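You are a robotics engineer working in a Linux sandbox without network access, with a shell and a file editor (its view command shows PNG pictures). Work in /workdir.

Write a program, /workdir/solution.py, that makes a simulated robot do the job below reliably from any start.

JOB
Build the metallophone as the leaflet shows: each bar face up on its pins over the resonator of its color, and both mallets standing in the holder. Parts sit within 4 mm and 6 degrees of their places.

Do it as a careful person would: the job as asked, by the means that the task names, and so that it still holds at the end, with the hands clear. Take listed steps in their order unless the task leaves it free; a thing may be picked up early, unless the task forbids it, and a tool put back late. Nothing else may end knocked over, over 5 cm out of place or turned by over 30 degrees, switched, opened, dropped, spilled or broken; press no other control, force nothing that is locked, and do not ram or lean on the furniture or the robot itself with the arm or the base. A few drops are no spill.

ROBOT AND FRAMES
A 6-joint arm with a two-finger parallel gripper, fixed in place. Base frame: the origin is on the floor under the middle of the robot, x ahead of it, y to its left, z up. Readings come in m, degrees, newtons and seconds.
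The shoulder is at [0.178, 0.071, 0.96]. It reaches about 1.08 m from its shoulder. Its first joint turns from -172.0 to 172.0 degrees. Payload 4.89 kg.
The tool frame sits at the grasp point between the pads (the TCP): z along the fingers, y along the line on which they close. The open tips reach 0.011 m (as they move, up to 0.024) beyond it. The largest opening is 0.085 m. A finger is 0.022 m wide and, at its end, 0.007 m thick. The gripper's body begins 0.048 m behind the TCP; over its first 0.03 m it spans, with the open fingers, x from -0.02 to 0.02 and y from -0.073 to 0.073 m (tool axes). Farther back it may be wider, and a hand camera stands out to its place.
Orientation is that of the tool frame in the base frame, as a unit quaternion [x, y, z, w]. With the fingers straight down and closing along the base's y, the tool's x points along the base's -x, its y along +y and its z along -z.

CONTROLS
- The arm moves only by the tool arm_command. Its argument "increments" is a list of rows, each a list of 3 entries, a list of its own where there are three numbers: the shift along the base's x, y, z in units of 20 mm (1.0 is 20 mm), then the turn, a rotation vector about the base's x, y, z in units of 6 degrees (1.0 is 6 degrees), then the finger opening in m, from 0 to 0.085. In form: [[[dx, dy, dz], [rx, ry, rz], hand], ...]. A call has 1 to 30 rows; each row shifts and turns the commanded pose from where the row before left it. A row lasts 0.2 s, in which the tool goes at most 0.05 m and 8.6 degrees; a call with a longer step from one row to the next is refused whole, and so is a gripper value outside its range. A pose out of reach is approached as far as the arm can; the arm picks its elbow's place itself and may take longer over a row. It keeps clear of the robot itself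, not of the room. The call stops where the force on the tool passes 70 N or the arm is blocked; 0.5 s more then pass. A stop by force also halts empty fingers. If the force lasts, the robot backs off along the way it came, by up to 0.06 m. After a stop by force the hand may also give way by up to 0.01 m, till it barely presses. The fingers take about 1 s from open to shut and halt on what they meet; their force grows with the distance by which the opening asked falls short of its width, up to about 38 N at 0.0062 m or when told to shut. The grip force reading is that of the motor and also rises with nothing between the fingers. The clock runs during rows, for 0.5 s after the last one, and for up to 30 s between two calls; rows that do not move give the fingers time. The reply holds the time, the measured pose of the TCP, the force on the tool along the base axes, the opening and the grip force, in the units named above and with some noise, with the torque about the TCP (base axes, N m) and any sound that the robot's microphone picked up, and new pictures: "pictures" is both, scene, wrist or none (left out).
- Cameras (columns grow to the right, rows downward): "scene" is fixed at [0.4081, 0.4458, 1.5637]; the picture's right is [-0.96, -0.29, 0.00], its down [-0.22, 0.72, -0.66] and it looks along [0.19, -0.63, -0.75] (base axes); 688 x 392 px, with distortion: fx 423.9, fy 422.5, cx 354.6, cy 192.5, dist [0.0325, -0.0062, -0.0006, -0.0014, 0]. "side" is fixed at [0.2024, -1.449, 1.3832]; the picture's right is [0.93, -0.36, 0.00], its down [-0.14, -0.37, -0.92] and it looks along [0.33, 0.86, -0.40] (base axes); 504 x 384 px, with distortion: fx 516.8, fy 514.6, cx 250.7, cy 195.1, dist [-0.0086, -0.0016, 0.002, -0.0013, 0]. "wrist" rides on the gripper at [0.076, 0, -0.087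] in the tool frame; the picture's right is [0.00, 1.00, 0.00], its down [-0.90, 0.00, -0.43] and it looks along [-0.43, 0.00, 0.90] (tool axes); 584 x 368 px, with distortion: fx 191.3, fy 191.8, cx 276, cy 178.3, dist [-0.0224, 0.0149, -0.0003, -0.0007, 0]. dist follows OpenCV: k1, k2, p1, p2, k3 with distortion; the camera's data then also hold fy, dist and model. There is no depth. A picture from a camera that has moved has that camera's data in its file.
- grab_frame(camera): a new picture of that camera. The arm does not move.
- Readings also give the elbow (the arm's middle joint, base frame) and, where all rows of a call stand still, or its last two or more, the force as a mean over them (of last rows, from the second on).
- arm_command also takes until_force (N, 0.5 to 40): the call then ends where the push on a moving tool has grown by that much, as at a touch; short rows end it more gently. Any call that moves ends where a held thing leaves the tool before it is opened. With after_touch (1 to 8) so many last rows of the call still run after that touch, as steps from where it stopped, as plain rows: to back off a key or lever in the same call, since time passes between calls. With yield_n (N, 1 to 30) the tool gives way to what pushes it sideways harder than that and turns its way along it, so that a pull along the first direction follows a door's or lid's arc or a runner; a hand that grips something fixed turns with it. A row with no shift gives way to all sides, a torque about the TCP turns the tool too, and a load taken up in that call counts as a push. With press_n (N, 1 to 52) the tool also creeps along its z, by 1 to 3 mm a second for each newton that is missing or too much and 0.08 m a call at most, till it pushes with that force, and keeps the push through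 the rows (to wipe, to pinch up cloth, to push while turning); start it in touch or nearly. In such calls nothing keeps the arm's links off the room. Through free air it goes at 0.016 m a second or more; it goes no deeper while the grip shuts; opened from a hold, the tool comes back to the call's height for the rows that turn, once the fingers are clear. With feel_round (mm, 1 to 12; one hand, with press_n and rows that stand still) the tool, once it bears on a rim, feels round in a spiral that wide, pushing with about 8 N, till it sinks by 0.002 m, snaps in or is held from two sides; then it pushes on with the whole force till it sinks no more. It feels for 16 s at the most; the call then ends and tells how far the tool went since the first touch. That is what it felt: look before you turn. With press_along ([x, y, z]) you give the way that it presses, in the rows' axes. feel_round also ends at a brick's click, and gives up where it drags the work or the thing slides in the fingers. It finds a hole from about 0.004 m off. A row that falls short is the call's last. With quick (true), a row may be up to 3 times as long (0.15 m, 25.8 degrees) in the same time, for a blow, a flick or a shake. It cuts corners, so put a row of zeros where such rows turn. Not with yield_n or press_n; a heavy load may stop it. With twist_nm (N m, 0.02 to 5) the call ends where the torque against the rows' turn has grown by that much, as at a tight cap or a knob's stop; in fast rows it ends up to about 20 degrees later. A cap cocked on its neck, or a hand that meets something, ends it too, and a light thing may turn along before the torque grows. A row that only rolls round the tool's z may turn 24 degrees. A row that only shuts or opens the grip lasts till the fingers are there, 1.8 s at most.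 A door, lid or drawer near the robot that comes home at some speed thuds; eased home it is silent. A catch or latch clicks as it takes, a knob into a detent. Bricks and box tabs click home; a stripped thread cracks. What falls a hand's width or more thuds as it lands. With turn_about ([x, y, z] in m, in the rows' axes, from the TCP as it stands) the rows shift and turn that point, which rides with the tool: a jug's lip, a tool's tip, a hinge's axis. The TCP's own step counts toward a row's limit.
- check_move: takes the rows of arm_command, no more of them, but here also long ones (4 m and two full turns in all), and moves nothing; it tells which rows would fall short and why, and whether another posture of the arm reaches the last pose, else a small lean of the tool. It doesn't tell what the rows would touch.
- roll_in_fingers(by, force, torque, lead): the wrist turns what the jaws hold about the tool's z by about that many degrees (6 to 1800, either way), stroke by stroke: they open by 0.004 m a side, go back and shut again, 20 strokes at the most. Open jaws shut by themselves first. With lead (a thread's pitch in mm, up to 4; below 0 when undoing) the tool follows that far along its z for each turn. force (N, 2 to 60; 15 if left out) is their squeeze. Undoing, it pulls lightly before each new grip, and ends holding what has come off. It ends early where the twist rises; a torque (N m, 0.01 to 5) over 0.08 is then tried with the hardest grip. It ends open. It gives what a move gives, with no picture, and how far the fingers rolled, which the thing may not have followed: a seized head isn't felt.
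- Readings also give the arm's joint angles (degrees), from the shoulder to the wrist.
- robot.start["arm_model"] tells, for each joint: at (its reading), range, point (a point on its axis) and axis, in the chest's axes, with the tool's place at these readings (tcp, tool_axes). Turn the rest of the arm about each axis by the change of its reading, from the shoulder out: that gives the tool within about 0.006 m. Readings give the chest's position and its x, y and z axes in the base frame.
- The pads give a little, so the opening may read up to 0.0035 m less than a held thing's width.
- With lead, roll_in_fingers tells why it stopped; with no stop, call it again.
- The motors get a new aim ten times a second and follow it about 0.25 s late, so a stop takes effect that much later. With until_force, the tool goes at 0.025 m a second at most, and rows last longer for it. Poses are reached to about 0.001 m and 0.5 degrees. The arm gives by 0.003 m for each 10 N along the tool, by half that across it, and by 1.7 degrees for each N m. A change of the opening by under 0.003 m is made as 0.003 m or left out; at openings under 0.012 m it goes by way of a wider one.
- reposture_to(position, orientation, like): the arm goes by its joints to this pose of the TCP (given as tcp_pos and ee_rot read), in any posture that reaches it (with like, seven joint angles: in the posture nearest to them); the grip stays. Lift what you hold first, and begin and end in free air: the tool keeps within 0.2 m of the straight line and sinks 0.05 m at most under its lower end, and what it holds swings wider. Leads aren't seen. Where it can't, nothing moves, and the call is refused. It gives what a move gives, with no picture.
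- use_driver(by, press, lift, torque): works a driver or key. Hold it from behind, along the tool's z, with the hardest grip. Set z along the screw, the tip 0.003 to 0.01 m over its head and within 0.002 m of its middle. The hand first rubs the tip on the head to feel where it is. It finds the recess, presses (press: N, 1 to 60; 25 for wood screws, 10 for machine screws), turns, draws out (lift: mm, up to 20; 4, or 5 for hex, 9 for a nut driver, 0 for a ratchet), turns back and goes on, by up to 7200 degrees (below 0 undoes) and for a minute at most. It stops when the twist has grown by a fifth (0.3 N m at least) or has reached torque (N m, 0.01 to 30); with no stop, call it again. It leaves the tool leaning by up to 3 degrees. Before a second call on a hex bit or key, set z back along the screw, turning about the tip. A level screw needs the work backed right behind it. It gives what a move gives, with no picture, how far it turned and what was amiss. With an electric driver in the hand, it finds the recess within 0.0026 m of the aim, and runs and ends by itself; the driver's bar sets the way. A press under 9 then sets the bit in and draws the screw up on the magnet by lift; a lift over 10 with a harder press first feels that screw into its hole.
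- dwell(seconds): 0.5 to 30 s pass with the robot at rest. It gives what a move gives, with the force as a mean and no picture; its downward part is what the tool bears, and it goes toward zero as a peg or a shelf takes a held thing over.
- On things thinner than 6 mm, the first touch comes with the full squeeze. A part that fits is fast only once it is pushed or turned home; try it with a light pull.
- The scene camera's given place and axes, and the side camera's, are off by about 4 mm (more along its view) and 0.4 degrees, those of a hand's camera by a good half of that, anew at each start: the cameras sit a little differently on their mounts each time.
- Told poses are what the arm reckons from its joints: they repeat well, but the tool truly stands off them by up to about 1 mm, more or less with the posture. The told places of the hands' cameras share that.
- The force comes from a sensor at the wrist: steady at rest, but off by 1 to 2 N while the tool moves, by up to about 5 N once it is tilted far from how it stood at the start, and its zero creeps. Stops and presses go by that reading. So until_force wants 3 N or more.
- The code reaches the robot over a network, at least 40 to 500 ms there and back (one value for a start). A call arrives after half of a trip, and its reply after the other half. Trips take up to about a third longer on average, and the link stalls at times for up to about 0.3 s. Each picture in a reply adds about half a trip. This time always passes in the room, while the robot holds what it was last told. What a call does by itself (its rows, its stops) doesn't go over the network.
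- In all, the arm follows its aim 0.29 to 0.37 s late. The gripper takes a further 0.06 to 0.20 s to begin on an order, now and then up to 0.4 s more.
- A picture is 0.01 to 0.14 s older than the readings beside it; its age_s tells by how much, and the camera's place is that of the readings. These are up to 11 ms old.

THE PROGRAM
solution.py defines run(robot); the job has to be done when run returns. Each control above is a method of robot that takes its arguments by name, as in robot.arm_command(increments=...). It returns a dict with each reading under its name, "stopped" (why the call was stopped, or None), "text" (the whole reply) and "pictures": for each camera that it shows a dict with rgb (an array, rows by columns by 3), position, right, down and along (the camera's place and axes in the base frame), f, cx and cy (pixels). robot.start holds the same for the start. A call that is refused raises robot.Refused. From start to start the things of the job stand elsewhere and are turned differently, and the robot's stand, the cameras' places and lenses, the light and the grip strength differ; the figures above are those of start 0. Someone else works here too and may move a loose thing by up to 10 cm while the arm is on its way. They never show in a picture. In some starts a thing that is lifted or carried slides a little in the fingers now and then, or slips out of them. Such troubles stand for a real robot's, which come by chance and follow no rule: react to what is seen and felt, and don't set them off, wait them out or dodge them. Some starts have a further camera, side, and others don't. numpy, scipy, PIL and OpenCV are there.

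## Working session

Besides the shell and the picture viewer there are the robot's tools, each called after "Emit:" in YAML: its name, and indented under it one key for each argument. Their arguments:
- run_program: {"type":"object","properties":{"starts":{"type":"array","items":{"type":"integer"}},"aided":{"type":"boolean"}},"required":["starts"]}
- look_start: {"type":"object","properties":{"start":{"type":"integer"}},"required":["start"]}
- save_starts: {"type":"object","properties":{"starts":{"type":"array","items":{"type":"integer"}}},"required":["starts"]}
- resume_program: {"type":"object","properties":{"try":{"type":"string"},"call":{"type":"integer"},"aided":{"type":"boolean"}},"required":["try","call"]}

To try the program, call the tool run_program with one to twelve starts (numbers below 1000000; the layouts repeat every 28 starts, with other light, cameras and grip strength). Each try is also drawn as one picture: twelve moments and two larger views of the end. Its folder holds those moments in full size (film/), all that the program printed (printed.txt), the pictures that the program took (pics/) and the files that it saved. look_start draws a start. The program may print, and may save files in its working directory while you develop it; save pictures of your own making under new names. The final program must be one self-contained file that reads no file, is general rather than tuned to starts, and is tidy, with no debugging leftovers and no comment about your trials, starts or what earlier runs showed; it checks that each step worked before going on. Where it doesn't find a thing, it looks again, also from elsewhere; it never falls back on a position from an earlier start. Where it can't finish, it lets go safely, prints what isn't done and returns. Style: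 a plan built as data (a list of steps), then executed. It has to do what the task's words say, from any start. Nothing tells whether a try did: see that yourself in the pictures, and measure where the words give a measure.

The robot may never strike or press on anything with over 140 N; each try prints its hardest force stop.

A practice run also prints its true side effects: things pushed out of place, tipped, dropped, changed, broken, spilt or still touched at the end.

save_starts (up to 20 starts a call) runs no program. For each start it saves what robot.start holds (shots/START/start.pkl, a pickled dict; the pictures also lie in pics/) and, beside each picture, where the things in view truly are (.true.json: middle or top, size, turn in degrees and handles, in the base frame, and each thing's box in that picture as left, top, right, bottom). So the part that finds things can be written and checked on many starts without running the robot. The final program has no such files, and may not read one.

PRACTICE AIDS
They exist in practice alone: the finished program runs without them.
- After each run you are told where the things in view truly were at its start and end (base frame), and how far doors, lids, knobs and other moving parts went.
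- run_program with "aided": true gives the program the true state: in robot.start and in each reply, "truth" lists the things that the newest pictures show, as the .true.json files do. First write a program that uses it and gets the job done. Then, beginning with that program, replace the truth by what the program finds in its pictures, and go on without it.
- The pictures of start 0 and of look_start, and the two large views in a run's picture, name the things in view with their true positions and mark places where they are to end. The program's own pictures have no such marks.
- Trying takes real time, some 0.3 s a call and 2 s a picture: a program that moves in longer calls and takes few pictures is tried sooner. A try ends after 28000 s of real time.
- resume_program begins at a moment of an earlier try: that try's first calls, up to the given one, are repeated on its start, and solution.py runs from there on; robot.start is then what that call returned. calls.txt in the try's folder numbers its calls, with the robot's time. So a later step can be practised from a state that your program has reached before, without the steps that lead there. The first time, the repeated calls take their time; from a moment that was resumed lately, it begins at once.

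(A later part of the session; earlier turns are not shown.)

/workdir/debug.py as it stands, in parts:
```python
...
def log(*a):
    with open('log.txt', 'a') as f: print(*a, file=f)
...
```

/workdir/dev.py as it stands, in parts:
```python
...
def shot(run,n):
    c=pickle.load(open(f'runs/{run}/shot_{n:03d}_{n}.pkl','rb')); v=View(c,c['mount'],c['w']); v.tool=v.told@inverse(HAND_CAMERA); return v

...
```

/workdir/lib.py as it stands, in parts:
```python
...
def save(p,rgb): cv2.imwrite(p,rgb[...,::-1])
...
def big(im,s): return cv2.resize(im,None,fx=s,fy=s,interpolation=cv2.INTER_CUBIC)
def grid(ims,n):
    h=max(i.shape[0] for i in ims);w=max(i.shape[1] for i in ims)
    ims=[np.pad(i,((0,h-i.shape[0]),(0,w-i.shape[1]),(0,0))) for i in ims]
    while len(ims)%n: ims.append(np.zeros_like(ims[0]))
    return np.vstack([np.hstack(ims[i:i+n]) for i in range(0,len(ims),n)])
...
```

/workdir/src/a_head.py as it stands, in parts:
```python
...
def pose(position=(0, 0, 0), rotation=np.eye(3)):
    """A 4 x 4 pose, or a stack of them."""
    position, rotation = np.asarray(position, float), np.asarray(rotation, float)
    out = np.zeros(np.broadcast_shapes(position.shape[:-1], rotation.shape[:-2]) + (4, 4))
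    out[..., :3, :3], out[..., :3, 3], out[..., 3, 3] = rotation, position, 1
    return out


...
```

```bash
cd /workdir; cat > lg.sh <<'E'
#!/bin/bash
# lg.sh run 'from step' [lines] [c]: log from a step on; with c, the calls too
F='^   (off|c[0-9])|^register|^follow'; [ -n "$4" ] && F='^   off|^register|^follow'
sed -n "/STEP.*$2/,\$p" /workdir/runs/$1/log.txt | grep -vE "$F" | sed -E "s/\{'pictures': 'wrist'\}//; s/; the commanded pose.*//; s/ +/ /g" | cut -c1-${W:-150} | head -${3:-40}
E
chmod +x lg.sh; ./lg.sh 015_start0 'E bar' 30 c; echo; ./lg.sh 015_start47 'G bar' 32 c
```

```text
STEP fit the E bar
carry E bar 1.37 0 0 False 0.0015 [ 0. 0. 16.03 0. 180. 0. ]
 c202 t=489.3 n=16 p=[831.3 62.1 829.9] f=[0.2, 0.5, 0.9] w=40.0 g=0.0 
 c203 t=490.3 n=1 p=[831.3 62. 829.9] f=[-0.1, 0.5, 0.9] w=40.0 g=0.0 pic66
measure E bar [0.86 1.01] [-0.02 -0.2 0.82 -0. -0. -0.03]
 c204 t=493.6 n=12 p=[830.8 62.4 780. ] f=[0.5, 0.6, 1.1] w=40.0 g=0.0 {'until_force': 5.0} 
 c205 t=495.2 n=2 p=[830.7 62.4 780. ] f=[-0.1, 0.5, 0.9] w=26.0 g=37.8 
 c206 t=498.6 n=18 p=[780.4 -94.7 902.5] f=[-0.3, 0.7, 0.3] w=0.0 g=29.0 stopped in row 14: the held thing left the tool
TROUBLE the arm stopped on its way (stopped in row 14: the held thing left the tool
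 c207 t=500.0 n=2 p=[780.5 -94.5 902.4] f=[0.5, 1.0, 0.5] w=7.9 g=0.1 
 c208 t=501.2 n=2 p=[780.2 -95. 952.8] f=[0.2, 0.9, -0.2] w=7.9 g=0.1 
 c209 t=502.7 n=4 p=[ 786.6 -105.8 914.8] f=[-0.2, -0.1, 0.7] w=85.2 g=0.1 
 c210 t=503.7 n=1 p=[ 786.4 -105.7 915.1] f=[-0.6, 0.2, 0.9] w=85.2 g=0.0 pic67
 c211 t=506.4 n=9 p=[748.9 -95.1 912.2] f=[0.6, 0.7, 0.7] w=85.2 g=0.1 
 c212 t=507.3 n=1 p=[748.9 -95.1 912.1] f=[0.6, 0.4, 0.9] w=85.2 g=0.1 pic68
 c213 t=510.2 n=10 p=[784.4 -83.5 915.2] f=[-0.4, 0.5, 0.1] w=85.2 g=0.1 
 c214 t=511.1 n=1 p=[784.4 -83.5 915.1] f=[-0.3, 0.6, 0.4] w=85.2 g=0.1 pic69
 c215 t=514.0 n=10 p=[748.2 -68.3 910.4] f=[0.8, 0.8, 0.6] w=85.2 g=0.0 
 c216 t=515.0 n=1 p=[748.3 -68.3 910.3] f=[0.4, 0.8, 0.2] w=85.2 g=0.1 pic70
verify E bar 0.2 0.6 [ 0.43 -0.46 0.13 0.55 0.23 -0.1 ] False
find E bar 0.27 [52. 14.6 6.9] 20.7
find E bar 0.25 [58. 11. 3.] 24.9
find E bar 0.22 [62.8 16.6 9.1] 13.9
find E bar 0.22 [58.1 11.8 3.5] 21.0
 c217 t=526.0 n=20 p=[ 666.1 -624.6 910. ] f=[0.1, 1.1, 0.3] w=85.2 g=0.2 
 c218 t=527.0 n=1 p=[ 666.2 -624.5 910. ] f=[0.4, 1.1, 0.6] w=85.2 g=0.1 pic71
 c219 t=528.4 n=3 p=[ 730.3 -623.1 985.9] f=[0.2, 0.8, 0.0] w=85.2 g=0.1 
 c220 t=529.4 n=1 p=[ 730.4 -623.5 986.7] f=[-0.4, 1.0, 0.3] w=85.2 g=0.2 pic72
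 c221 t=532.4 n=11 p=[ 574.5 -293. 913.2] f=[-0.1, 1.1, 1.1] w=85.2 g=0.0 
 c222 t=533.4 n=1 p=[ 574.6 -293. 913.1] f=[0.1, 0.9, 0.9] w=85.2 g=0.1 pic73

STEP fit the G bar
carry G bar 9.4 0 0 True 0.012 [ 0. 8.52 14.28 0. 175.73 -38.96]
 c234 t=539.9 n=17 p=[ 601.4 -472.5 818.6] f=[-0.8, 0.1, 0.1] w=40.3 g=0.1 
 c235 t=540.8 n=1 p=[ 601.4 -472.4 818.7] f=[-0.8, 0.4, 0.1] w=40.3 g=0.1 pic76
measure G bar [0.66] [ 0.14 0.5 0.02 -1.12 0.21 -0.31]
 c236 t=544.0 n=12 p=[ 613.1 -474.3 769.7] f=[-0.5, 0.2, 0.4] w=40.3 g=0.1 {'until_force': 5.0} 
 c237 t=545.6 n=2 p=[ 613. -474.3 769.8] f=[-0.7, 0.1, 0.2] w=26.8 g=21.4 
 c238 t=550.0 n=21 p=[ 712.2 -213.8 871.2] f=[0.3, 0.0, 0.9] w=0.0 g=15.4 stopped in row 20: the held thing left the tool
TROUBLE the arm stopped on its way (stopped in row 20: the held thing left the tool
 c239 t=551.6 n=2 p=[ 712.3 -213.8 871.1] f=[0.3, -0.5, 0.9] w=8.1 g=0.1 
 c240 t=552.7 n=2 p=[ 712.1 -192.6 916.4] f=[0.3, 0.1, 1.4] w=8.1 g=0.1 
 c241 t=555.2 n=9 p=[ 718.8 -203.3 915.3] f=[0.0, 0.4, 0.9] w=84.8 g=0.0 
 c242 t=556.2 n=1 p=[ 718.7 -203.3 915.6] f=[-0.1, 0.3, 1.0] w=84.8 g=0.0 pic77
 c243 t=558.8 n=9 p=[ 680.9 -193. 913.3] f=[0.0, -0.3, 0.1] w=84.8 g=0.0 
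 c244 t=559.7 n=1 p=[ 681. -192.9 913.1] f=[0.3, -0.3, 0.1] w=84.8 g=0.0 pic78
 c245 t=562.5 n=10 p=[ 715.9 -180. 914.5] f=[-0.9, 0.6, -0.2] w=84.8 g=0.1 
 c246 t=563.4 n=1 p=[ 715.9 -179.8 914.5] f=[-1.1, 0.5, -0.2] w=84.8 g=0.0 pic79
 c247 t=566.3 n=10 p=[ 680.3 -166. 911. ] f=[0.2, 0.5, 0.4] w=84.8 g=0.1 
 c248 t=567.2 n=1 p=[ 680.4 -166.1 910.9] f=[0.2, 0.5, 0.1] w=84.8 g=0.1 pic80
verify G bar 0.24 2.4 [-0.92 0.39 0.49 1.13 1.74 -0.54] False
find G bar 0.2 [ 26.2 -30.3 12.9] 32.0
find G bar 0.32 [28.3 10.4 12.5] 61.5
find G bar 0.41 [ 20.7 -33.2 25.7] 32.6
find G bar 0.19 [ 20.4 -30.5 15.8] 27.7
 c249 t=577.0 n=20 p=[ 759. -466.4 910.9] f=[-0.5, 0.1, -0.3] w=84.8 g=0.0 
 c250 t=577.9 n=1 p=[ 759. -466.4 910.9] f=[-0.4, 0.6, -0.4] w=84.8 g=0.0 pic81
 c251 t=579.3 n=3 p=[ 860.7 -466.5 914.7] f=[-0.6, 0.2, -0.1] w=84.8 g=0.1 
 c252 t=580.3 n=1 p=[ 860.7 -466.7 915. ] f=[-0.4, 0.7, 0.3] w=84.8 g=0.1 pic82
 c253 t=583.3 n=11 p=[ 667. -137.1 912. ] f=[0.6, 0.7, 0.5] w=84.8 g=0.1 
 c254 t=584.2 n=1 p=[ 667.1 -137.2 912.2] f=[0.7, 0.0, 0.5] w=84.8 g=0.0 pic83
 c255 t=587.0 n=10 p=[759.1 193.8 910.7] f=[-0.3, 0.6, 0.2] w=84.8 g=0.0 
 c256 t=587.9 n=1 p=[759.1 193.4 910.7] f=[-0.3, 0.3, 0.1] w=84.8 g=0.1 pic84
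```

```bash
cd /workdir; ./lg.sh 015_start57 'G bar' 16; echo; ./lg.sh 015_start57 'far mallet' 50; echo; ./lg.sh 015_start49 'G bar' 14; echo;  ./lg.sh 015_start49 'far mallet' 30
```

```text
STEP fit the G bar
carry G bar 2.08 0 0 False 0.0015 [ 5. 0. 17.8 -0. -168. -0. ]
measure G bar [0.86] [-0.66 -1.93 0.11 -1.23 -0.53 -1.48]
watch [0.88 0.78 0.8 0.79 0.79 0.79] [-0.04 -0.03 3.1 -0.07 -0.42 0.15] keys [[-0.5, -0.5, 38.3], [-0.5, -0.6, 38.6]]
watch [0.91 0.81 0.81 0.81 0.81 0.81] [-0.1 -0.02 0.33 -0. 0.01 0.03] keys [[0.1, 0.4, 40.1], [0.1, 0.2, 40.5]]
watch [0.92 0.82 0.82 0.82 0.82 0.82] [-0.07 0. -0.12 0.01 0.18 -0.01] keys [[0.1, 0.2, 21.4], [0.1, 0.1, 21.5]]
insert -14.3 aim [0. 0.] at [ 0.6 -0.5] sight [ 0.4 -0. -0.9] 1.7 1.5
verify G bar 0.85 1.1 [ 0.67 -0.73 0.19 -0.08 -0.11 -0.07] True
STEP fit the A bar
carry A bar 1.42 0 0 False 0.0015 [ 0. 0. 16.03 0. 180. 0. ]
measure A bar [0.85 1.01] [ 0.46 -0.17 0.4 -0. -0. -0.08]
watch [0.83 0.77 0.77 0.77 0.76 0.77] [-0.25 0.05 -0.04 -0. -0.04 0.06] keys [[-0.5, -0.6, 40.5], [-0.5, -0.9, 40.8]]
watch [0.78 0.74 0.74 0.74 0.74 0.74] [ 0.01 -0.02 -0.03 0. -0.02 0.04] keys [[-0.2, 0.1, 20.6], [-0.2, -0.3, 20.2]]
insert -14.5 aim [0. 0.] at [ 0.1 -0.3] sight [ 0.6 -0. -0.8] 1.5 1.5
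verify A bar 0.83 0.6 [-0.32 -0.23 -0.28 0.14 -0.05 -0.28] True
STEP fit the B bar

STEP fit the far mallet
carry far mallet 7.29 1 0 True 0.005 [-18.46 0. 90. 0. 90. 0. ]
measure far mallet [0.77 0.93] [-0.54 -1.05 -0.93 -0. -0. 0. ]
carry far mallet 3.54 0 0 False 0.0015 [-19.81 0. 106.62 0. 130. 0. ]
measure far mallet [0.84 0.95] [-0.18 -0.49 -0.26 0.33 -0.02 -0.01]
watch [0.7 0.64 0.67 0.72 0.74 0.67] [ 4.27 -0.12 -12.29 -0.52 -2.92 0.04] keys [[-5.5, 1.3, 77.5]]
watch [0.79 0.7 0.72 0.73 0.71 0.72] [-0.04 -0.04 -0.33 0.07 0.12 -0.03] keys [[-1.8, -0.4, 72.1]]
watch [0.79 0.71 0.67 0.68 0.73 0.69] [-0.03 -0.03 -0.23 -0.06 0.27 0.03] keys [[0.1, -0.2, 52.6]]
insert 5.7 aim [0. 0.] at [ 0.9 -0.5] sight [ 0.5 0.5 -0.6] 51.7 1.5
insert 5.5 aim [-0.1 -0.1] at [ 0.4 -0.6] sight [ 0.5 0.5 -0.6] 51.5 1.5
insert -31.2 aim [-4.1 -3.9] at [-5.4 -5.4] sight [ 0.5 0.5 -0.6] 14.8 1.5
verify far mallet 0.69 0.9 [ 0.05 -0.35 -0.86 0.31 -0.37 -0. ] True
STEP fit the near mallet
carry near mallet 7.27 2 0 False 0.005 [-20.48 0. 75.49 0. 105. 0. ]
measure near mallet [0.78 0.94] [-0.12 -0.89 -0.91 -0.04 -0.01 -0. ]
watch [0.58 0.55 0.6 0.69 0.61 0.66] [-2.11 0.11 8.66 -0.14 1.29 1.01] keys [[6.4, 1.6, 70.7]]
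watch [0.75 0.67 0.67 0.68 0.66 0.68] [-0.05 -0.04 0.1 -0. 0.03 0.04] keys [[0.1, 0.7, 71.4]]
watch [0.77 0.69 0.66 0.64 0.69 0.7 ] [ 0.39 -0.02 0.17 -0.01 0.55 0.03] keys [[-1.0, 0.1, 49.6]]
insert -1.5 aim [0. 0.] at [-0.3 -0.5] sight [ 1. 0. -0.2] 44.5 12.0
insert -1.6 aim [ 1.1 -0. ] at [1.2 0.4] sight [ 1. 0. -0.2] 44.4 12.0
insert -1.8 aim [2.7 0.1] at [ 3.5 -0.4] sight [ 1. 0. -0.2] 44.2 12.0
insert -1.8 aim [-1.3 0.2] at [-0.1 -0.4] sight [ 1. 0. -0.2] 44.2 12.0
insert -1.9 aim [ 1.8 -0.2] at [ 3.3 -0.1] sight [ 1. 0. -0.2] 44.1 12.0
insert -2.0 aim [-1.3 0.1] at [-0.3 -0.8] sight [ 1. 0. -0.2] 44.0 12.0
insert -2.0 aim [-1.2 0.3] at [0.6 0.2] sight [ 1. 0. -0.2] 44.0 12.0
insert -2.1 aim [-1.6 -0. ] at [-0.1 0.5] sight [ 1. 0. -0.2] 43.9 12.0
watch [0.78 0.69 0.7 0.71 0.71 0.71] [-0.5 0.03 0.15 0.01 -0.63 -0.03] keys [[1.8, -0.1, 51.7]]
insert -1.4 aim [0. 0.] at [0.5 0.6] sight [ 1. 0. -0.2] 44.6 12.0
insert -1.7 aim [2.8 0.2] at [3.7 0.9] sight [ 1. 0. -0.2] 44.3 12.0
insert -1.9 aim [ 2.3 -0.2] at [ 3.7 -0.5] sight [ 1. 0. -0.2] 44.1 12.0
insert -2.6 aim [1.6 0. ] at [2.4 0.4] sight [ 1. 0. -0.2] 43.4 12.0
insert -4.7 aim [-0.6 -0.3] at [ 0.1 -0.1] sight [ 1. 0. -0.2] 41.3 12.0
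insert -6.3 aim [-0.1 -0.2] at [ 0.4 -0.2] sight [ 1. 0. -0.2] 39.7 12.0
insert -6.3 aim [ 0.2 -0.3] at [ 1.5 -0.1] sight [ 1. 0. -0.2] 39.7 12.0
insert -6.5 aim [ 0.8 -0.3] at [ 1. -0.5] sight [ 1. 0. -0.2] 39.5 12.0
insert -6.5 aim [ 0.8 -0.3] at [ 1.7 -1. ] sight [ 1. 0. -0.2] 39.5 12.0
insert -6.5 aim [ 1. -0.4] at [ 2. -0.3] sight [ 1. 0. -0.2] 39.5 12.0
insert -6.4 aim [ 1.3 -0.4] at [ 3. -0.3] sight [ 1. 0. -0.2] 39.6 12.0
insert -6.7 aim [ 1.3 -0.4] at [ 2.4 -0.2] sight [ 1. 0. -0.2] 39.3 12.0
insert -7.4 aim [13.3 -0.2] at [14.3 -0.6] sight [ 1. 0. -0.2] 38.6 12.0
insert -8.2 aim [-1.6 -0.4] at [-1.5 -0.3] sight [ 1. 0. -0.2] 37.8 12.0
insert -10.3 aim [-1.6 0. ] at [-1.6 0.2] sight [ 1. 0. -0.2] 35.7 12.0
insert -10.2 aim [-1.6 0. ] at [-1.1 -0.1] sight [ 1. 0. -0.2] 35.8 12.0
watch [0.71 0.63 0.62 0.67 0.65 0.64] [-1.46 0. -0.02 -0.07 -1.34 0.1 ] keys [[2.7, 0.9, 53.4]]
insert -8.2 aim [0. 0.] at [ 0.4 -0.3] sight [ 1. 0. -0.1] 37.8 12.0
insert -8.3 aim [ 0.4 -0.1] at [ 0.2 -0.7] sight [ 1. 0. -0.1] 37.7 12.0
insert -8.4 aim [ 0.3 -0.4] at [-0.3 -0.4] sight [ 1. 0. -0.1] 37.6 12.0
insert -8.6 aim [-2.4 0.4] at [-2.4 -0.4] sight [ 1. 0. -0.1] 37.4 12.0
insert -9.0 aim [-4.8 0.8] at [-4.9 0. ] sight [ 1. 0. -0.1] 37.0 12.0
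insert -9.8 aim [ 2.9 -0.1] at [2. 0.3] sight [ 1. 0. -0.1] 36.2 12.0

STEP fit the G bar
carry G bar 1.95 0 0 False 0.0015 [ 5. 0. 17.8 -0. -168. -0. ]
measure G bar [0.87] [-0.65 0.05 -0.21 -0.9 -0.15 0.14]
watch [0.89 0.8 0.79 0.79 0.8 0.79] [-0.17 0.16 -0.48 0.07 0.35 -0.2 ] keys [[-0.4, 0.2, 41.7], [-0.4, 0.4, 41.3]]
watch [0.89 0.79 0.79 0.8 0.79 0.79] [ 0.08 0.01 -0.07 0.01 -0.08 -0.02] keys [[0.4, -0.8, 21.2], [0.4, -0.5, 20.9]]
insert -14.0 aim [0. 0.] at [ 0.3 -0.6] sight [ 0.4 -0. -0.9] 2.0 1.5
verify G bar 0.84 1.2 [ 0.35 -0.56 0.29 0.05 -0.75 -0.08] True
STEP fit the A bar
carry A bar 1.41 0 0 False 0.0015 [ 0. 0. 16.03 0. 180. 0. ]
measure A bar [0.86 1.01] [ 1.26 -0.17 0.63 -0. -0. -0.01]
TROUBLE the arm stopped on its way (stopped in row 5: the held thing left the tool
verify A bar 0.0 0.0 [ 0. 0. 0. -0. 0. -0.] False
find A bar 1.01 [ 11.4 311.6 10.5] 0.0
carry A bar 1.38 0 0 False 0.0015 [ 0. 0. 16.03 0. 180. 0. ]

STEP fit the far mallet
carry far mallet 5.95 1 0 False 0.005 [-20. 0. 113.53 0. 100. 0. ]
measure far mallet [0.72 0.85] [-0.28 -0.07 -0.93 -0.09 0.01 0. ]
watch [0.68 0.64 0.73 0.73 0.73 0.71] [ 1.77 0.68 6.2 0.14 -2.39 0.09] keys [[9.3, 0.1, 70.2]]
watch [0.81 0.72 0.69 0.73 0.75 0.74] [ 0.28 0. 0.09 -0. -0.05 0. ] keys [[-0.1, -0.4, 70.9]]
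watch [0.81 0.72 0.75 0.72 0.74 0.75] [ 0.41 0.01 0.05 0.02 0.69 -0.04] keys [[-0.5, -0.4, 49.7]]
insert -4.1 aim [0. 0.] at [-0.5 -0.5] sight [ 0.9 0. -0.5] 41.9 1.5
insert -4.2 aim [-0.4 -0.1] at [-0.5 -0.3] sight [ 0.9 0. -0.5] 41.8 1.5
insert -4.2 aim [-0.5 -0.2] at [-1.2 -0.6] sight [ 0.9 0. -0.5] 41.8 1.5
insert -4.5 aim [6.7 0.2] at [4.9 0. ] sight [ 0.9 0. -0.5] 41.5 1.5
insert -4.5 aim [1.1 0.2] at [ 0.3 -0.3] sight [ 0.9 0. -0.5] 41.5 1.5
insert -5.5 aim [7.1 0.2] at [ 5.7 -0.1] sight [ 0.9 0. -0.5] 40.5 1.5
insert -6.2 aim [ 7.7 -0.1] at [6.5 0.1] sight [ 0.9 0. -0.5] 39.8 1.5
insert -6.5 aim [ 6.4 -0.1] at [ 6.7 -0.6] sight [ 0.9 0. -0.5] 39.5 1.5
watch [0.8 0.71 0.75 0.77 0.72 0.77] [-0.22 0.15 -0.34 -0.11 1.51 0.08] keys [[-3.1, 0.3, 51.1]]
insert -6.8 aim [0. 0.] at [ 0.3 -0.6] sight [ 0.9 0. -0.5] 39.2 1.5
insert -6.7 aim [ 0.3 -0.3] at [ 1.6 -1.1] sight [ 0.9 0. -0.5] 39.3 1.5
insert -7.0 aim [ 0.9 -0.2] at [ 0.8 -1.4] sight [ 0.9 0. -0.5] 39.0 1.5
insert -7.4 aim [11.2 -0.2] at [12.7 -0.6] sight [ 0.9 0. -0.5] 38.6 1.5
insert -8.1 aim [11.1 0.1] at [12.8 -0.4] sight [ 0.9 0. -0.5] 37.9 1.5
insert -8.1 aim [14. 0.4] at [16.1 -0.3] sight [ 0.9 0. -0.5] 37.9 1.5
insert -8.5 aim [-0.2 0.2] at [ 2. -0.7] sight [ 0.9 0. -0.5] 37.5 1.5
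insert -9.4 aim [2. 0.1] at [ 4.4 -0.3] sight [ 0.9 0. -0.5] 36.6 1.5
insert -10.0 aim [4.6 0. ] at [ 6.6 -0.7] sight [ 0.9 0. -0.5] 36.0 1.5
insert -10.7 aim [4.6 0. ] at [ 5.5 -0.8] sight [ 0.9 0. -0.5] 35.3 1.5
insert -13.0 aim [4.6 0. ] at [ 5.8 -0.7] sight [ 0.9 0. -0.5] 33.0 1.5
insert -13.2 aim [ 5. -1.3] at [ 6.6 -2.1] sight [ 0.9 0. -0.5] 32.8 1.5
insert -14.0 aim [ 5. -1.3] at [ 6.1 -1.4] sight [ 0.9 0. -0.5] 32.0 1.5
insert -14.3 aim [ 5. -1.3] at [ 6.1 -1.4] sight [ 0.9 0. -0.5] 31.7 1.5
insert -14.8 aim [ 5. -1.3] at [ 7.2 -1.8] sight [ 0.9 0. -0.5] 31.2 1.5
```

```bash
cd /workdir; export OMP_NUM_THREADS=1; cat > v/m6.py <<'E'
from dev import *
import sys
ims=[]
for a in sys.argv[1:]:
    r,ns=a.split(':')
    for n in ns.split(','):
        ims.append(big(shot(r,int(n)).rgb.astype(np.uint8),1.1))
save('v/a.png',grid(ims,2))
E
python v/m6.py 015_start0:69,75,76,77 015_start47:78,79; grep -E "^(find E|TROUBLE|carry|measure|drag)" runs/015_start0/log.txt | tail -22 | cut -c1-120
```

```text
find E bar 0.44 [ 58.2 229.6   6.8] 14.9
find E bar 0.44 [ 58.2 229.6   6.8] 14.9
find E bar 0.44 [ 58.2 229.6   6.8] 14.9
find E bar 0.44 [ 58.2 229.6   6.8] 14.9
find E bar 0.25 [17.  48.5 30.2] 28.0
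find E bar 0.24 [17.2 39.7 30.9] 29.4
find E bar 0.27 [18.1 36.8 30.3] 28.7
find E bar 0.28 [18.1 36.7 30.3] 29.0
find E bar 0.26 [-0.2 51.2 86.1] 3.5
find E bar 0.26 [-1.6 45.8 91.3] 0.0
find E bar 0.26 [ 2.5 74.  86.5] 47.0
find E bar 0.32 [33.6 -8.8 81.9] 89.7
find E bar 0.27 [-1.7 52.9 89.5] 21.4
find E bar 0.25 [-3.  50.5 89.4] 18.7
find E bar 0.26 [ 0.2 50.5 86.7] 0.0
find E bar 0.24 [ 3.  52.  86.2] 14.9
TROUBLE it was not found
find E bar 0.5 [-14.7 -42.5  18.7] 60.7
find E bar 0.33 [139.1  12.   -6.9] 37.7
find E bar 0.26 [119.6  16.1  10.8] 41.3
find E bar 0.56 [-13.3 -45.3  19.3] 54.6
TROUBLE no grip on it is in reach and clear of the other things
```

View /workdir/v/a.png

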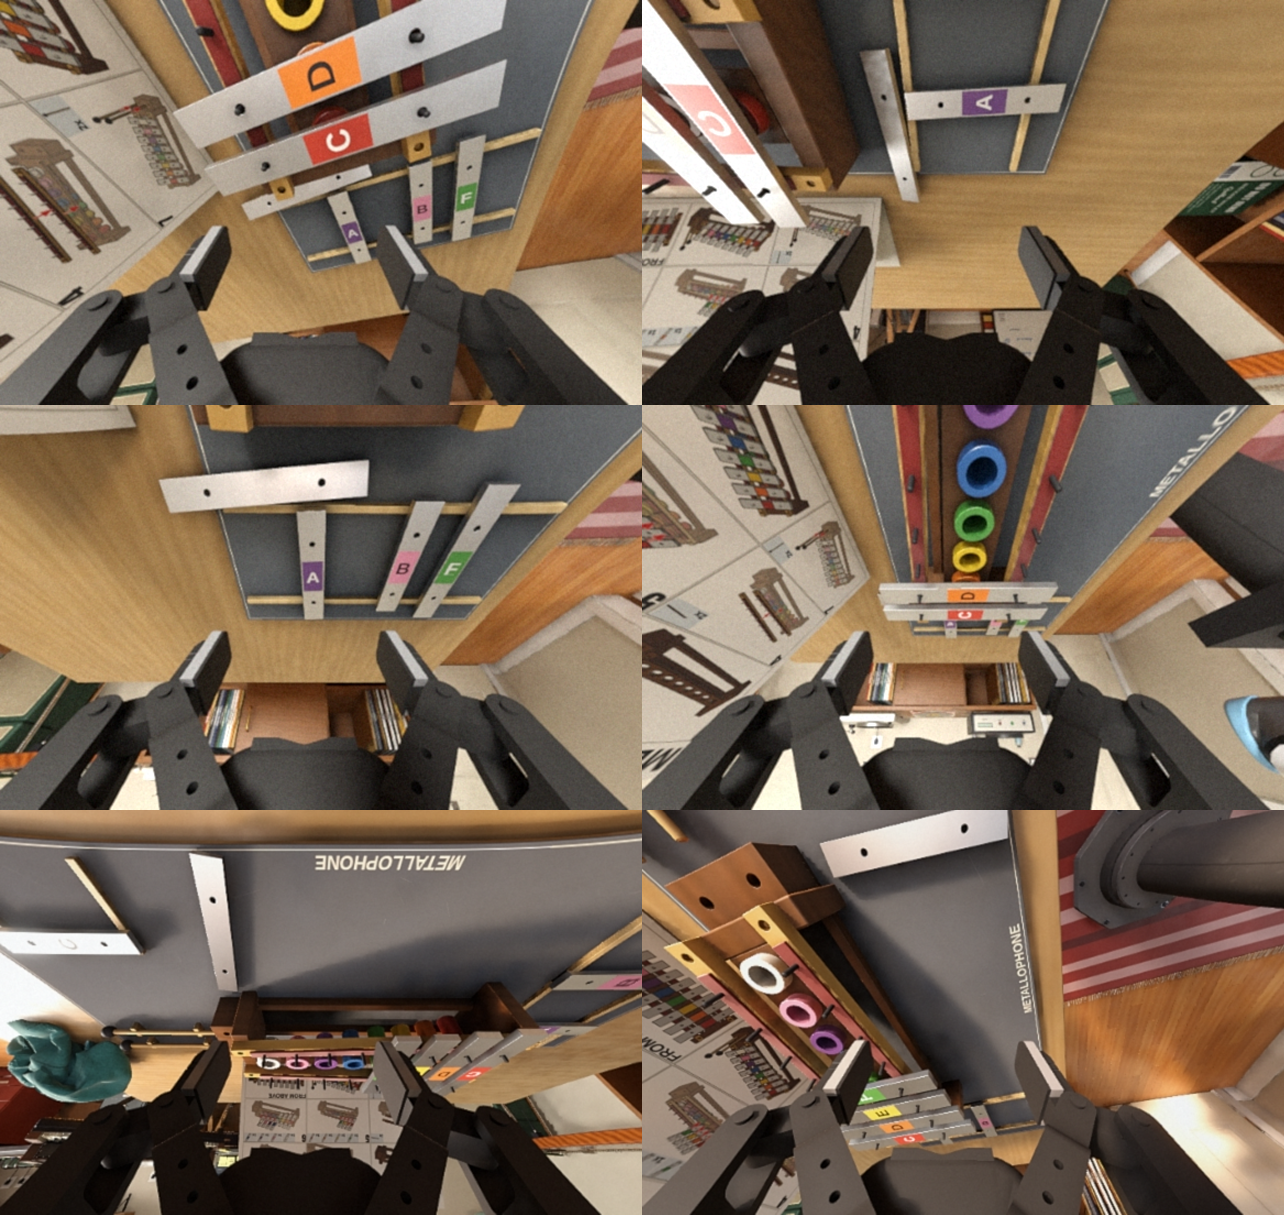

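```bash
cd /workdir && wc -l src/*.py && ls
```

```text
   78 src/a_head.py
  128 src/b_shapes.py
   94 src/b_things.py
   95 src/c_0hand.py
  140 src/c_parts.py
  228 src/d_vision.py
  174 src/e_find.py
   87 src/f_arm.py
  187 src/g_bench.py
  160 src/h_plan.py
  330 src/i_job.py
 1701 total
__pycache__
base.py
build.sh
calib.py
debug.py
dev.py
ed.py
lg.sh
lib.py
oracle.py
pics
runs
shots
show.sh
solution.py
src
start0
up.py
v
```

```bash
cd /workdir && cat src/a_head.py src/b_shapes.py src/b_things.py
```

```text
"""Build the metallophone: resonators, pin rails, tone bars and mallets, in the leaflet's order.

Every part has a small 3D model. Parts are found by searching the pictures for their outlines and
colours, and measured by fitting the model's edges to the hand camera's pictures. Grasps are chosen
with a model of the arm and the hand, so that they reach and stay clear at both ends of a carry.
Lengths are in metres and angles in degrees unless a name says otherwise.
"""
from collections import namedtuple
from functools import cached_property, partial
from itertools import product

import cv2
import numpy as np
from numpy.linalg import inv as inverse
from scipy.spatial.transform import Rotation

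MM = 0.001
X, Y, Z = np.eye(3)


# ---------------------------------------------------------------- poses

def unit(v):
    return v / np.maximum(np.linalg.norm(v, axis=-1, keepdims=True), 1e-12)


def turn(axis, degrees):
    return Rotation.from_rotvec(np.radians(degrees)[..., None] * axis).as_matrix()


def rotvec(rotation):
    return Rotation.from_matrix(rotation).as_rotvec(degrees=True)


def pose(position=(0, 0, 0), rotation=np.eye(3)):
    """A 4 x 4 pose, or a stack of them."""
    position, rotation = np.asarray(position, float), np.asarray(rotation, float)
    out = np.zeros(np.broadcast_shapes(position.shape[:-1], rotation.shape[:-2]) + (4, 4))
    out[..., :3, :3], out[..., :3, 3], out[..., 3, 3] = rotation, position, 1
    return out


def apply(T, points):
    return np.asarray(points, float) @ np.swapaxes(T[..., :3, :3], -1, -2) + T[..., None, :3, 3]


def shifted(T, by):
    return pose(T[..., :3, 3] + by, T[..., :3, :3])


def nudge(step):
    """The pose of a small step: a shift in metres, then a rotation vector in radians."""
    return pose(step[..., :3], Rotation.from_rotvec(step[..., 3:]).as_matrix())


def step_of(T):
    return np.r_[T[:3, 3], Rotation.from_matrix(T[:3, :3]).as_rotvec()]


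def axes_from(z, x):
    """The rotation with this z axis and with its x axis as near to x as can be."""
    z = unit(np.asarray(z, float))
    y = unit(np.cross(z, x))
    return np.stack(np.broadcast_arrays(np.cross(y, z), y, z), -1)


def sin(degrees):
    return np.sin(np.radians(degrees))


def cos(degrees):
    return np.cos(np.radians(degrees))


def angle(a, b):
    return np.degrees(np.arccos(np.clip(np.sum(unit(a) * unit(b), -1), -1, 1)))


# ---------------------------------------------------------------- models of the things

Outline = namedtuple('Outline', 'places tangents outs tones weights')


class Shape:
    """Solids (boxes, and rods along z), with the edges and colours that a picture shows of them.

    It is built in millimetres. An edge has a tone: -1 where the feature is darker than what
    surrounds it, +1 where it is lighter, 0 for either.
    """

    def __init__(self):
        self.boxes, self.rods, self.colours = np.zeros((0, 6)), np.zeros((0, 5)), {}
        self.edges, self.flanks = np.zeros((0, 14)), np.zeros((0, 9))

    def _edge(self, places, tangents, outs, faces, tone, weight):
        columns = np.broadcast_arrays(places * MM, tangents, outs, faces)
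        self.edges = np.r_[self.edges, np.hstack(columns + (np.tile([tone, weight], (len(places), 1)),))]

    def _flank(self, middle, axis, radius, tone):
        self.flanks = np.r_[self.flanks, [[*np.multiply(middle, MM), *axis, side * radius * MM, tone, 1] for side in (-1, 1)]]

    def line(self, a, b, faces=(Z, Z), weight=1.0):
        a, b = np.array(a, float), np.array(b, float)
        count = max(2, round(np.linalg.norm(b - a) / 4))
        self._edge(a + np.outer((np.arange(count) + 0.5) / count, b - a), unit(b - a), *faces, 0, weight)

    def circle(self, centre, radius, face=Z, tone=0):
        count = 12 if radius < 7 else 28
        outs = turn(Z, 360 * (np.arange(count) + 0.5) / count) @ X
        self._edge(centre + radius * outs, np.cross(Z, outs), outs, face, tone, 1)

    def box(self, xs, ys, zs, weight=1.0):
        low, high = np.array([sorted(xs), sorted(ys), sorted(zs)], float).T
        self.boxes = np.r_[self.boxes, [np.r_[low + high, high - low] * MM / 2]]
        for corner, axis in product(product((0, 1), repeat=3), range(3)):
            if weight and not corner[axis] and high[axis] - low[axis] > 4:
                a, faces = np.where(corner, high, low), np.delete(np.diag(2.0 * np.array(corner) - 1), axis, 0)
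                self.line(a, np.where(np.arange(3) == axis, high, a), faces, weight)

    def rod(self, x, y, zs, radius, tone=0):
        self.rods = np.r_[self.rods, [np.array([x, y, np.mean(zs), radius, np.ptp(zs) / 2]) * MM]]
        count = max(3, round(np.ptp(zs) / 3))
        for z in min(zs) + np.ptp(zs) * (np.arange(count) + 0.5) / count:
            self._flank((x, y, z), Z, radius, tone)

    def ball(self, z, radius):
        self.rods = np.r_[self.rods, [np.array([0, 0, z, 0.9 * radius, 0.8 * radius]) * MM]]
        for axis in product((-1, 0, 1), (-1, 0, 1), (0.2, 1.2)):
            self._flank((0, 0, z), unit(np.array(axis)), radius, -1)

    def paint(self, colour, xs, ys, zs):
        self.colours[colour] = np.array(list(product(xs, ys, zs))) * MM

    def outline(self, eye, stride=1):
        """The edge points for an eye at this place, or for each of several; those turned away weigh nothing."""
        eye, edges, flanks = eye[..., None, :], self.edges[::stride], self.flanks[::stride]
        sight = eye - edges[:, :3]
        facing = np.maximum(np.sum(sight * edges[:, 6:9], -1), np.sum(sight * edges[:, 9:12], -1)) > 0
        fixed = [np.broadcast_to(edges[:, k:k + 3], sight.shape) for k in (0, 3, 6)]
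        axes, radii = flanks[:, 3:6], flanks[:, 6:7]
        across = np.cross(axes, eye - flanks[:, :3])
        share = np.minimum(np.abs(radii) / np.maximum(np.linalg.norm(across, axis=-1, keepdims=True), 1e-9), 0.999)
        outs = share * np.cross(unit(across), axes) + np.sign(radii) * np.sqrt(1 - share ** 2) * unit(across)
        rounded = [flanks[:, :3] + np.abs(radii) * outs, np.broadcast_to(axes, outs.shape), outs]
        return Outline(*(np.concatenate(pair, -2) for pair in zip(fixed, rounded)), np.r_[edges[:, 12], flanks[:, 7]],
                       np.concatenate([facing * edges[:, 13], np.ones(outs.shape[:-1])], -1))

    def hides(self, eye, points, skin):
        """Which points lie behind the solids, taken as thinner by skin, for an eye at this place."""
        rays = points - eye
        rays[np.abs(rays) < 1e-9] = 1e-9
        hidden = np.zeros(len(points), bool)
        for box in self.boxes:
            a, b = (box[:3] - box[3:] + skin - eye) / rays, (box[:3] + box[3:] - skin - eye) / rays
            enter, leave = np.minimum(a, b).max(1), np.maximum(a, b).min(1)
            hidden |= (enter < leave) & (enter < 1) & (leave > 0)
        flat = np.sum(rays[:, :2] ** 2, 1)
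        for x, y, z, radius, half in self.rods:
            offset = eye[:2] - (x, y)
            middle = -(rays[:, :2] @ offset) / flat
            square = middle ** 2 - (offset @ offset - (radius - skin) ** 2) / flat
            span = np.sqrt(np.maximum(square, 0))
            a, b = (z - half + skin - eye[2]) / rays[:, 2], (z + half - skin - eye[2]) / rays[:, 2]
            enter, leave = np.maximum(middle - span, np.minimum(a, b)), np.minimum(middle + span, np.maximum(a, b))
            hidden |= (square > 0) & (enter < leave) & (enter < 1) & (leave > 0)
        return hidden

    def distance(self, points):
        """How far the points are from the solids; below zero inside them."""
        overs = [np.abs(points - box[:3]) - box[3:] for box in self.boxes]
        for x, y, z, radius, half in self.rods:
            overs.append(np.stack([np.hypot(points[..., 0] - x, points[..., 1] - y) - radius,
                                   np.abs(points[..., 2] - z) - half], -1))
        return np.min([np.linalg.norm(np.maximum(over, 0), axis=-1) + np.minimum(over.max(-1), 0)
                       for over in overs], 0)

    @cached_property
    def bounds(self):
        """The middle and the half sizes of the box around all solids."""
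        middles = np.r_[self.boxes[:, :3], self.rods[:, :3]]
        halves = np.r_[self.boxes[:, 3:], self.rods[:, [3, 3, 4]]]
        low, high = (middles - halves).min(0), (middles + halves).max(0)
        return (low + high) / 2, (high - low) / 2

    @cached_property
    def skin(self):
        """Points spread over the solids' surfaces."""
        rings = turn(Z, np.arange(0, 360, 45)) @ X
        found = [self.edges[::3, :3]]
        for x, y, z, radius, half in self.rods:
            found += [(x, y, z + level) + radius * rings for level in np.linspace(-half, half, 2 + int(half / 0.008))]
        return np.concatenate(found)

    @cached_property
    def core(self):
        """Points spread through the solids."""
        middle, half = self.bounds
        points = middle + half * np.random.default_rng(0).uniform(-1, 1, (4000, 3))
        return points[self.distance(points) < -0.5 * MM][:60]

    def surface(self, random, count):
        """Random points on and in the solids."""
        points = self.bounds[0] + self.bounds[1] * random.uniform(-1, 1, (count, 3))
        return points[self.distance(points) < 0][:int(count * min(1, self.bounds[1].max() / 0.2) ** 3)]


class Body:
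    """A shape at a pose, which is None until it has been found."""

    stances = [np.eye(3)]  # the ways it lies on a flat top, with its length along x
    repeats = np.zeros((0, 3))  # shifts that leave it looking much the same
    rolls = False  # whether it is round about its z axis

    def __init__(self, name, shape, at=None):
        self.name, self.shape, self.pose = name, shape, at

    @property
    def middle(self):
        return apply(self.pose, [self.shape.bounds[0]])[0]

    @property
    def room_axes(self):
        """The room's axes at the body's middle, as a pose in its own frame."""
        return pose(self.shape.bounds[0], self.pose[:3, :3].T)

    def distance(self, points, limit=0.03):
        """How far the points are from this body, up to the limit."""
        local, (middle, half) = apply(inverse(self.pose), points), self.shape.bounds
        near = np.all(np.abs(local - middle) < half + np.asarray(limit)[..., None], -1)
        found = np.full(near.shape, np.inf)
        if near.any():
            found[near] = self.shape.distance(local[near])
        return np.minimum(found, limit)

    def hides(self, eye, points, skin):
        back = inverse(self.pose)
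        local, eye = apply(back, points), apply(back, [eye])[0]
        middle, half = self.shape.bounds
        near = np.linalg.norm(np.cross(unit(local - eye), middle - eye), axis=1) < np.linalg.norm(half)
        hidden = np.zeros(len(points), bool)
        if near.any():
            hidden[near] = self.shape.hides(eye, local[near], skin)
        return hidden


# The kit, in millimetres. The frame's origin is on the mat under the middle of its row of holes,
# and its y axis points to its wide end.
NOTES = [('red', 'low C', 0), ('orange', 'D', 2), ('yellow', 'E', 4), ('green', 'F', 5),
         ('blue', 'G', 7), ('purple', 'A', 9), ('pink', 'B', 11), ('white', 'high C', 12)]
HOLE_ROW = 140 - 40.0 * np.arange(8)
FRAME_TOP, HOLDER_TOP, HOLDER_FLOOR, MAT_THICKNESS = 76, 54, 8, 9
PEG_Y, PEG_HEIGHT, RAIL_SLANT = 171, 12, 0.0588
COLLAR, FOOT, RAIL_TOP, FELT_TOP, PIN_TOP, BAR_THICKNESS = 12, 3.5, 14, 17, 33, 8
MALLET_X, MALLET_Y = 24, -200


def rail_x(y):
    """How far the rails run from the frame's middle line."""
    return 46.25 + RAIL_SLANT * y


class Frame(Body):
    stances, repeats = [turn(Z, 90)], np.outer((-0.04, 0.04), Y)

    def __init__(self):
        shape = Shape()
        shape.box((-26, 26), (-161, 161), (FRAME_TOP - 10, FRAME_TOP), 0.5)
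        shape.box((-76, 76), (161, 181), (0, FRAME_TOP), 0.5)
        shape.box((-55.5, 55.5), (-161, -181), (0, FRAME_TOP), 0.5)
        shape.box((-42, 42), (-181, -218), (0, HOLDER_TOP), 0.5)
        for side in (-1, 1):
            shape.box((side * 34, side * 44), (-161, 161), (6, 16), 0)
            shape.circle((side * MALLET_X, MALLET_Y, HOLDER_TOP), 4.4, tone=-1)
            for y in (PEG_Y, -PEG_Y):
                shape.rod(side * rail_x(y), y, (FRAME_TOP, FRAME_TOP + PEG_HEIGHT - 1), 3, 1)
        for y in HOLE_ROW:
            shape.circle((0, y, FRAME_TOP), 13.6)
        shape.paint('walnut', (-20, 20), np.linspace(-200, 170, 12), [FRAME_TOP - 7])
        super().__init__('frame', shape)


class Mat(Body):
    def __init__(self):
        shape = Shape()
        shape.box((-439.5, 439.5), (-168, 168), (-MAT_THICKNESS, 0))
        shape.paint('grey', np.linspace(-425, 425, 7), (-155, 155), [0])
        super().__init__('mat', shape)


class Leaflet(Body):
    stances = [turn(X, 60)]

    def __init__(self):
        shape = Shape()
        shape.box((-210, 210), (0, 297), (-3, 0))
        shape.box((-209, 209), (1, 296), (-60, -1), 0)
        shape.paint('white', np.linspace(-203, 203, 5), (6, 100, 200, 291), [0])
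        super().__init__('leaflet', shape)
```

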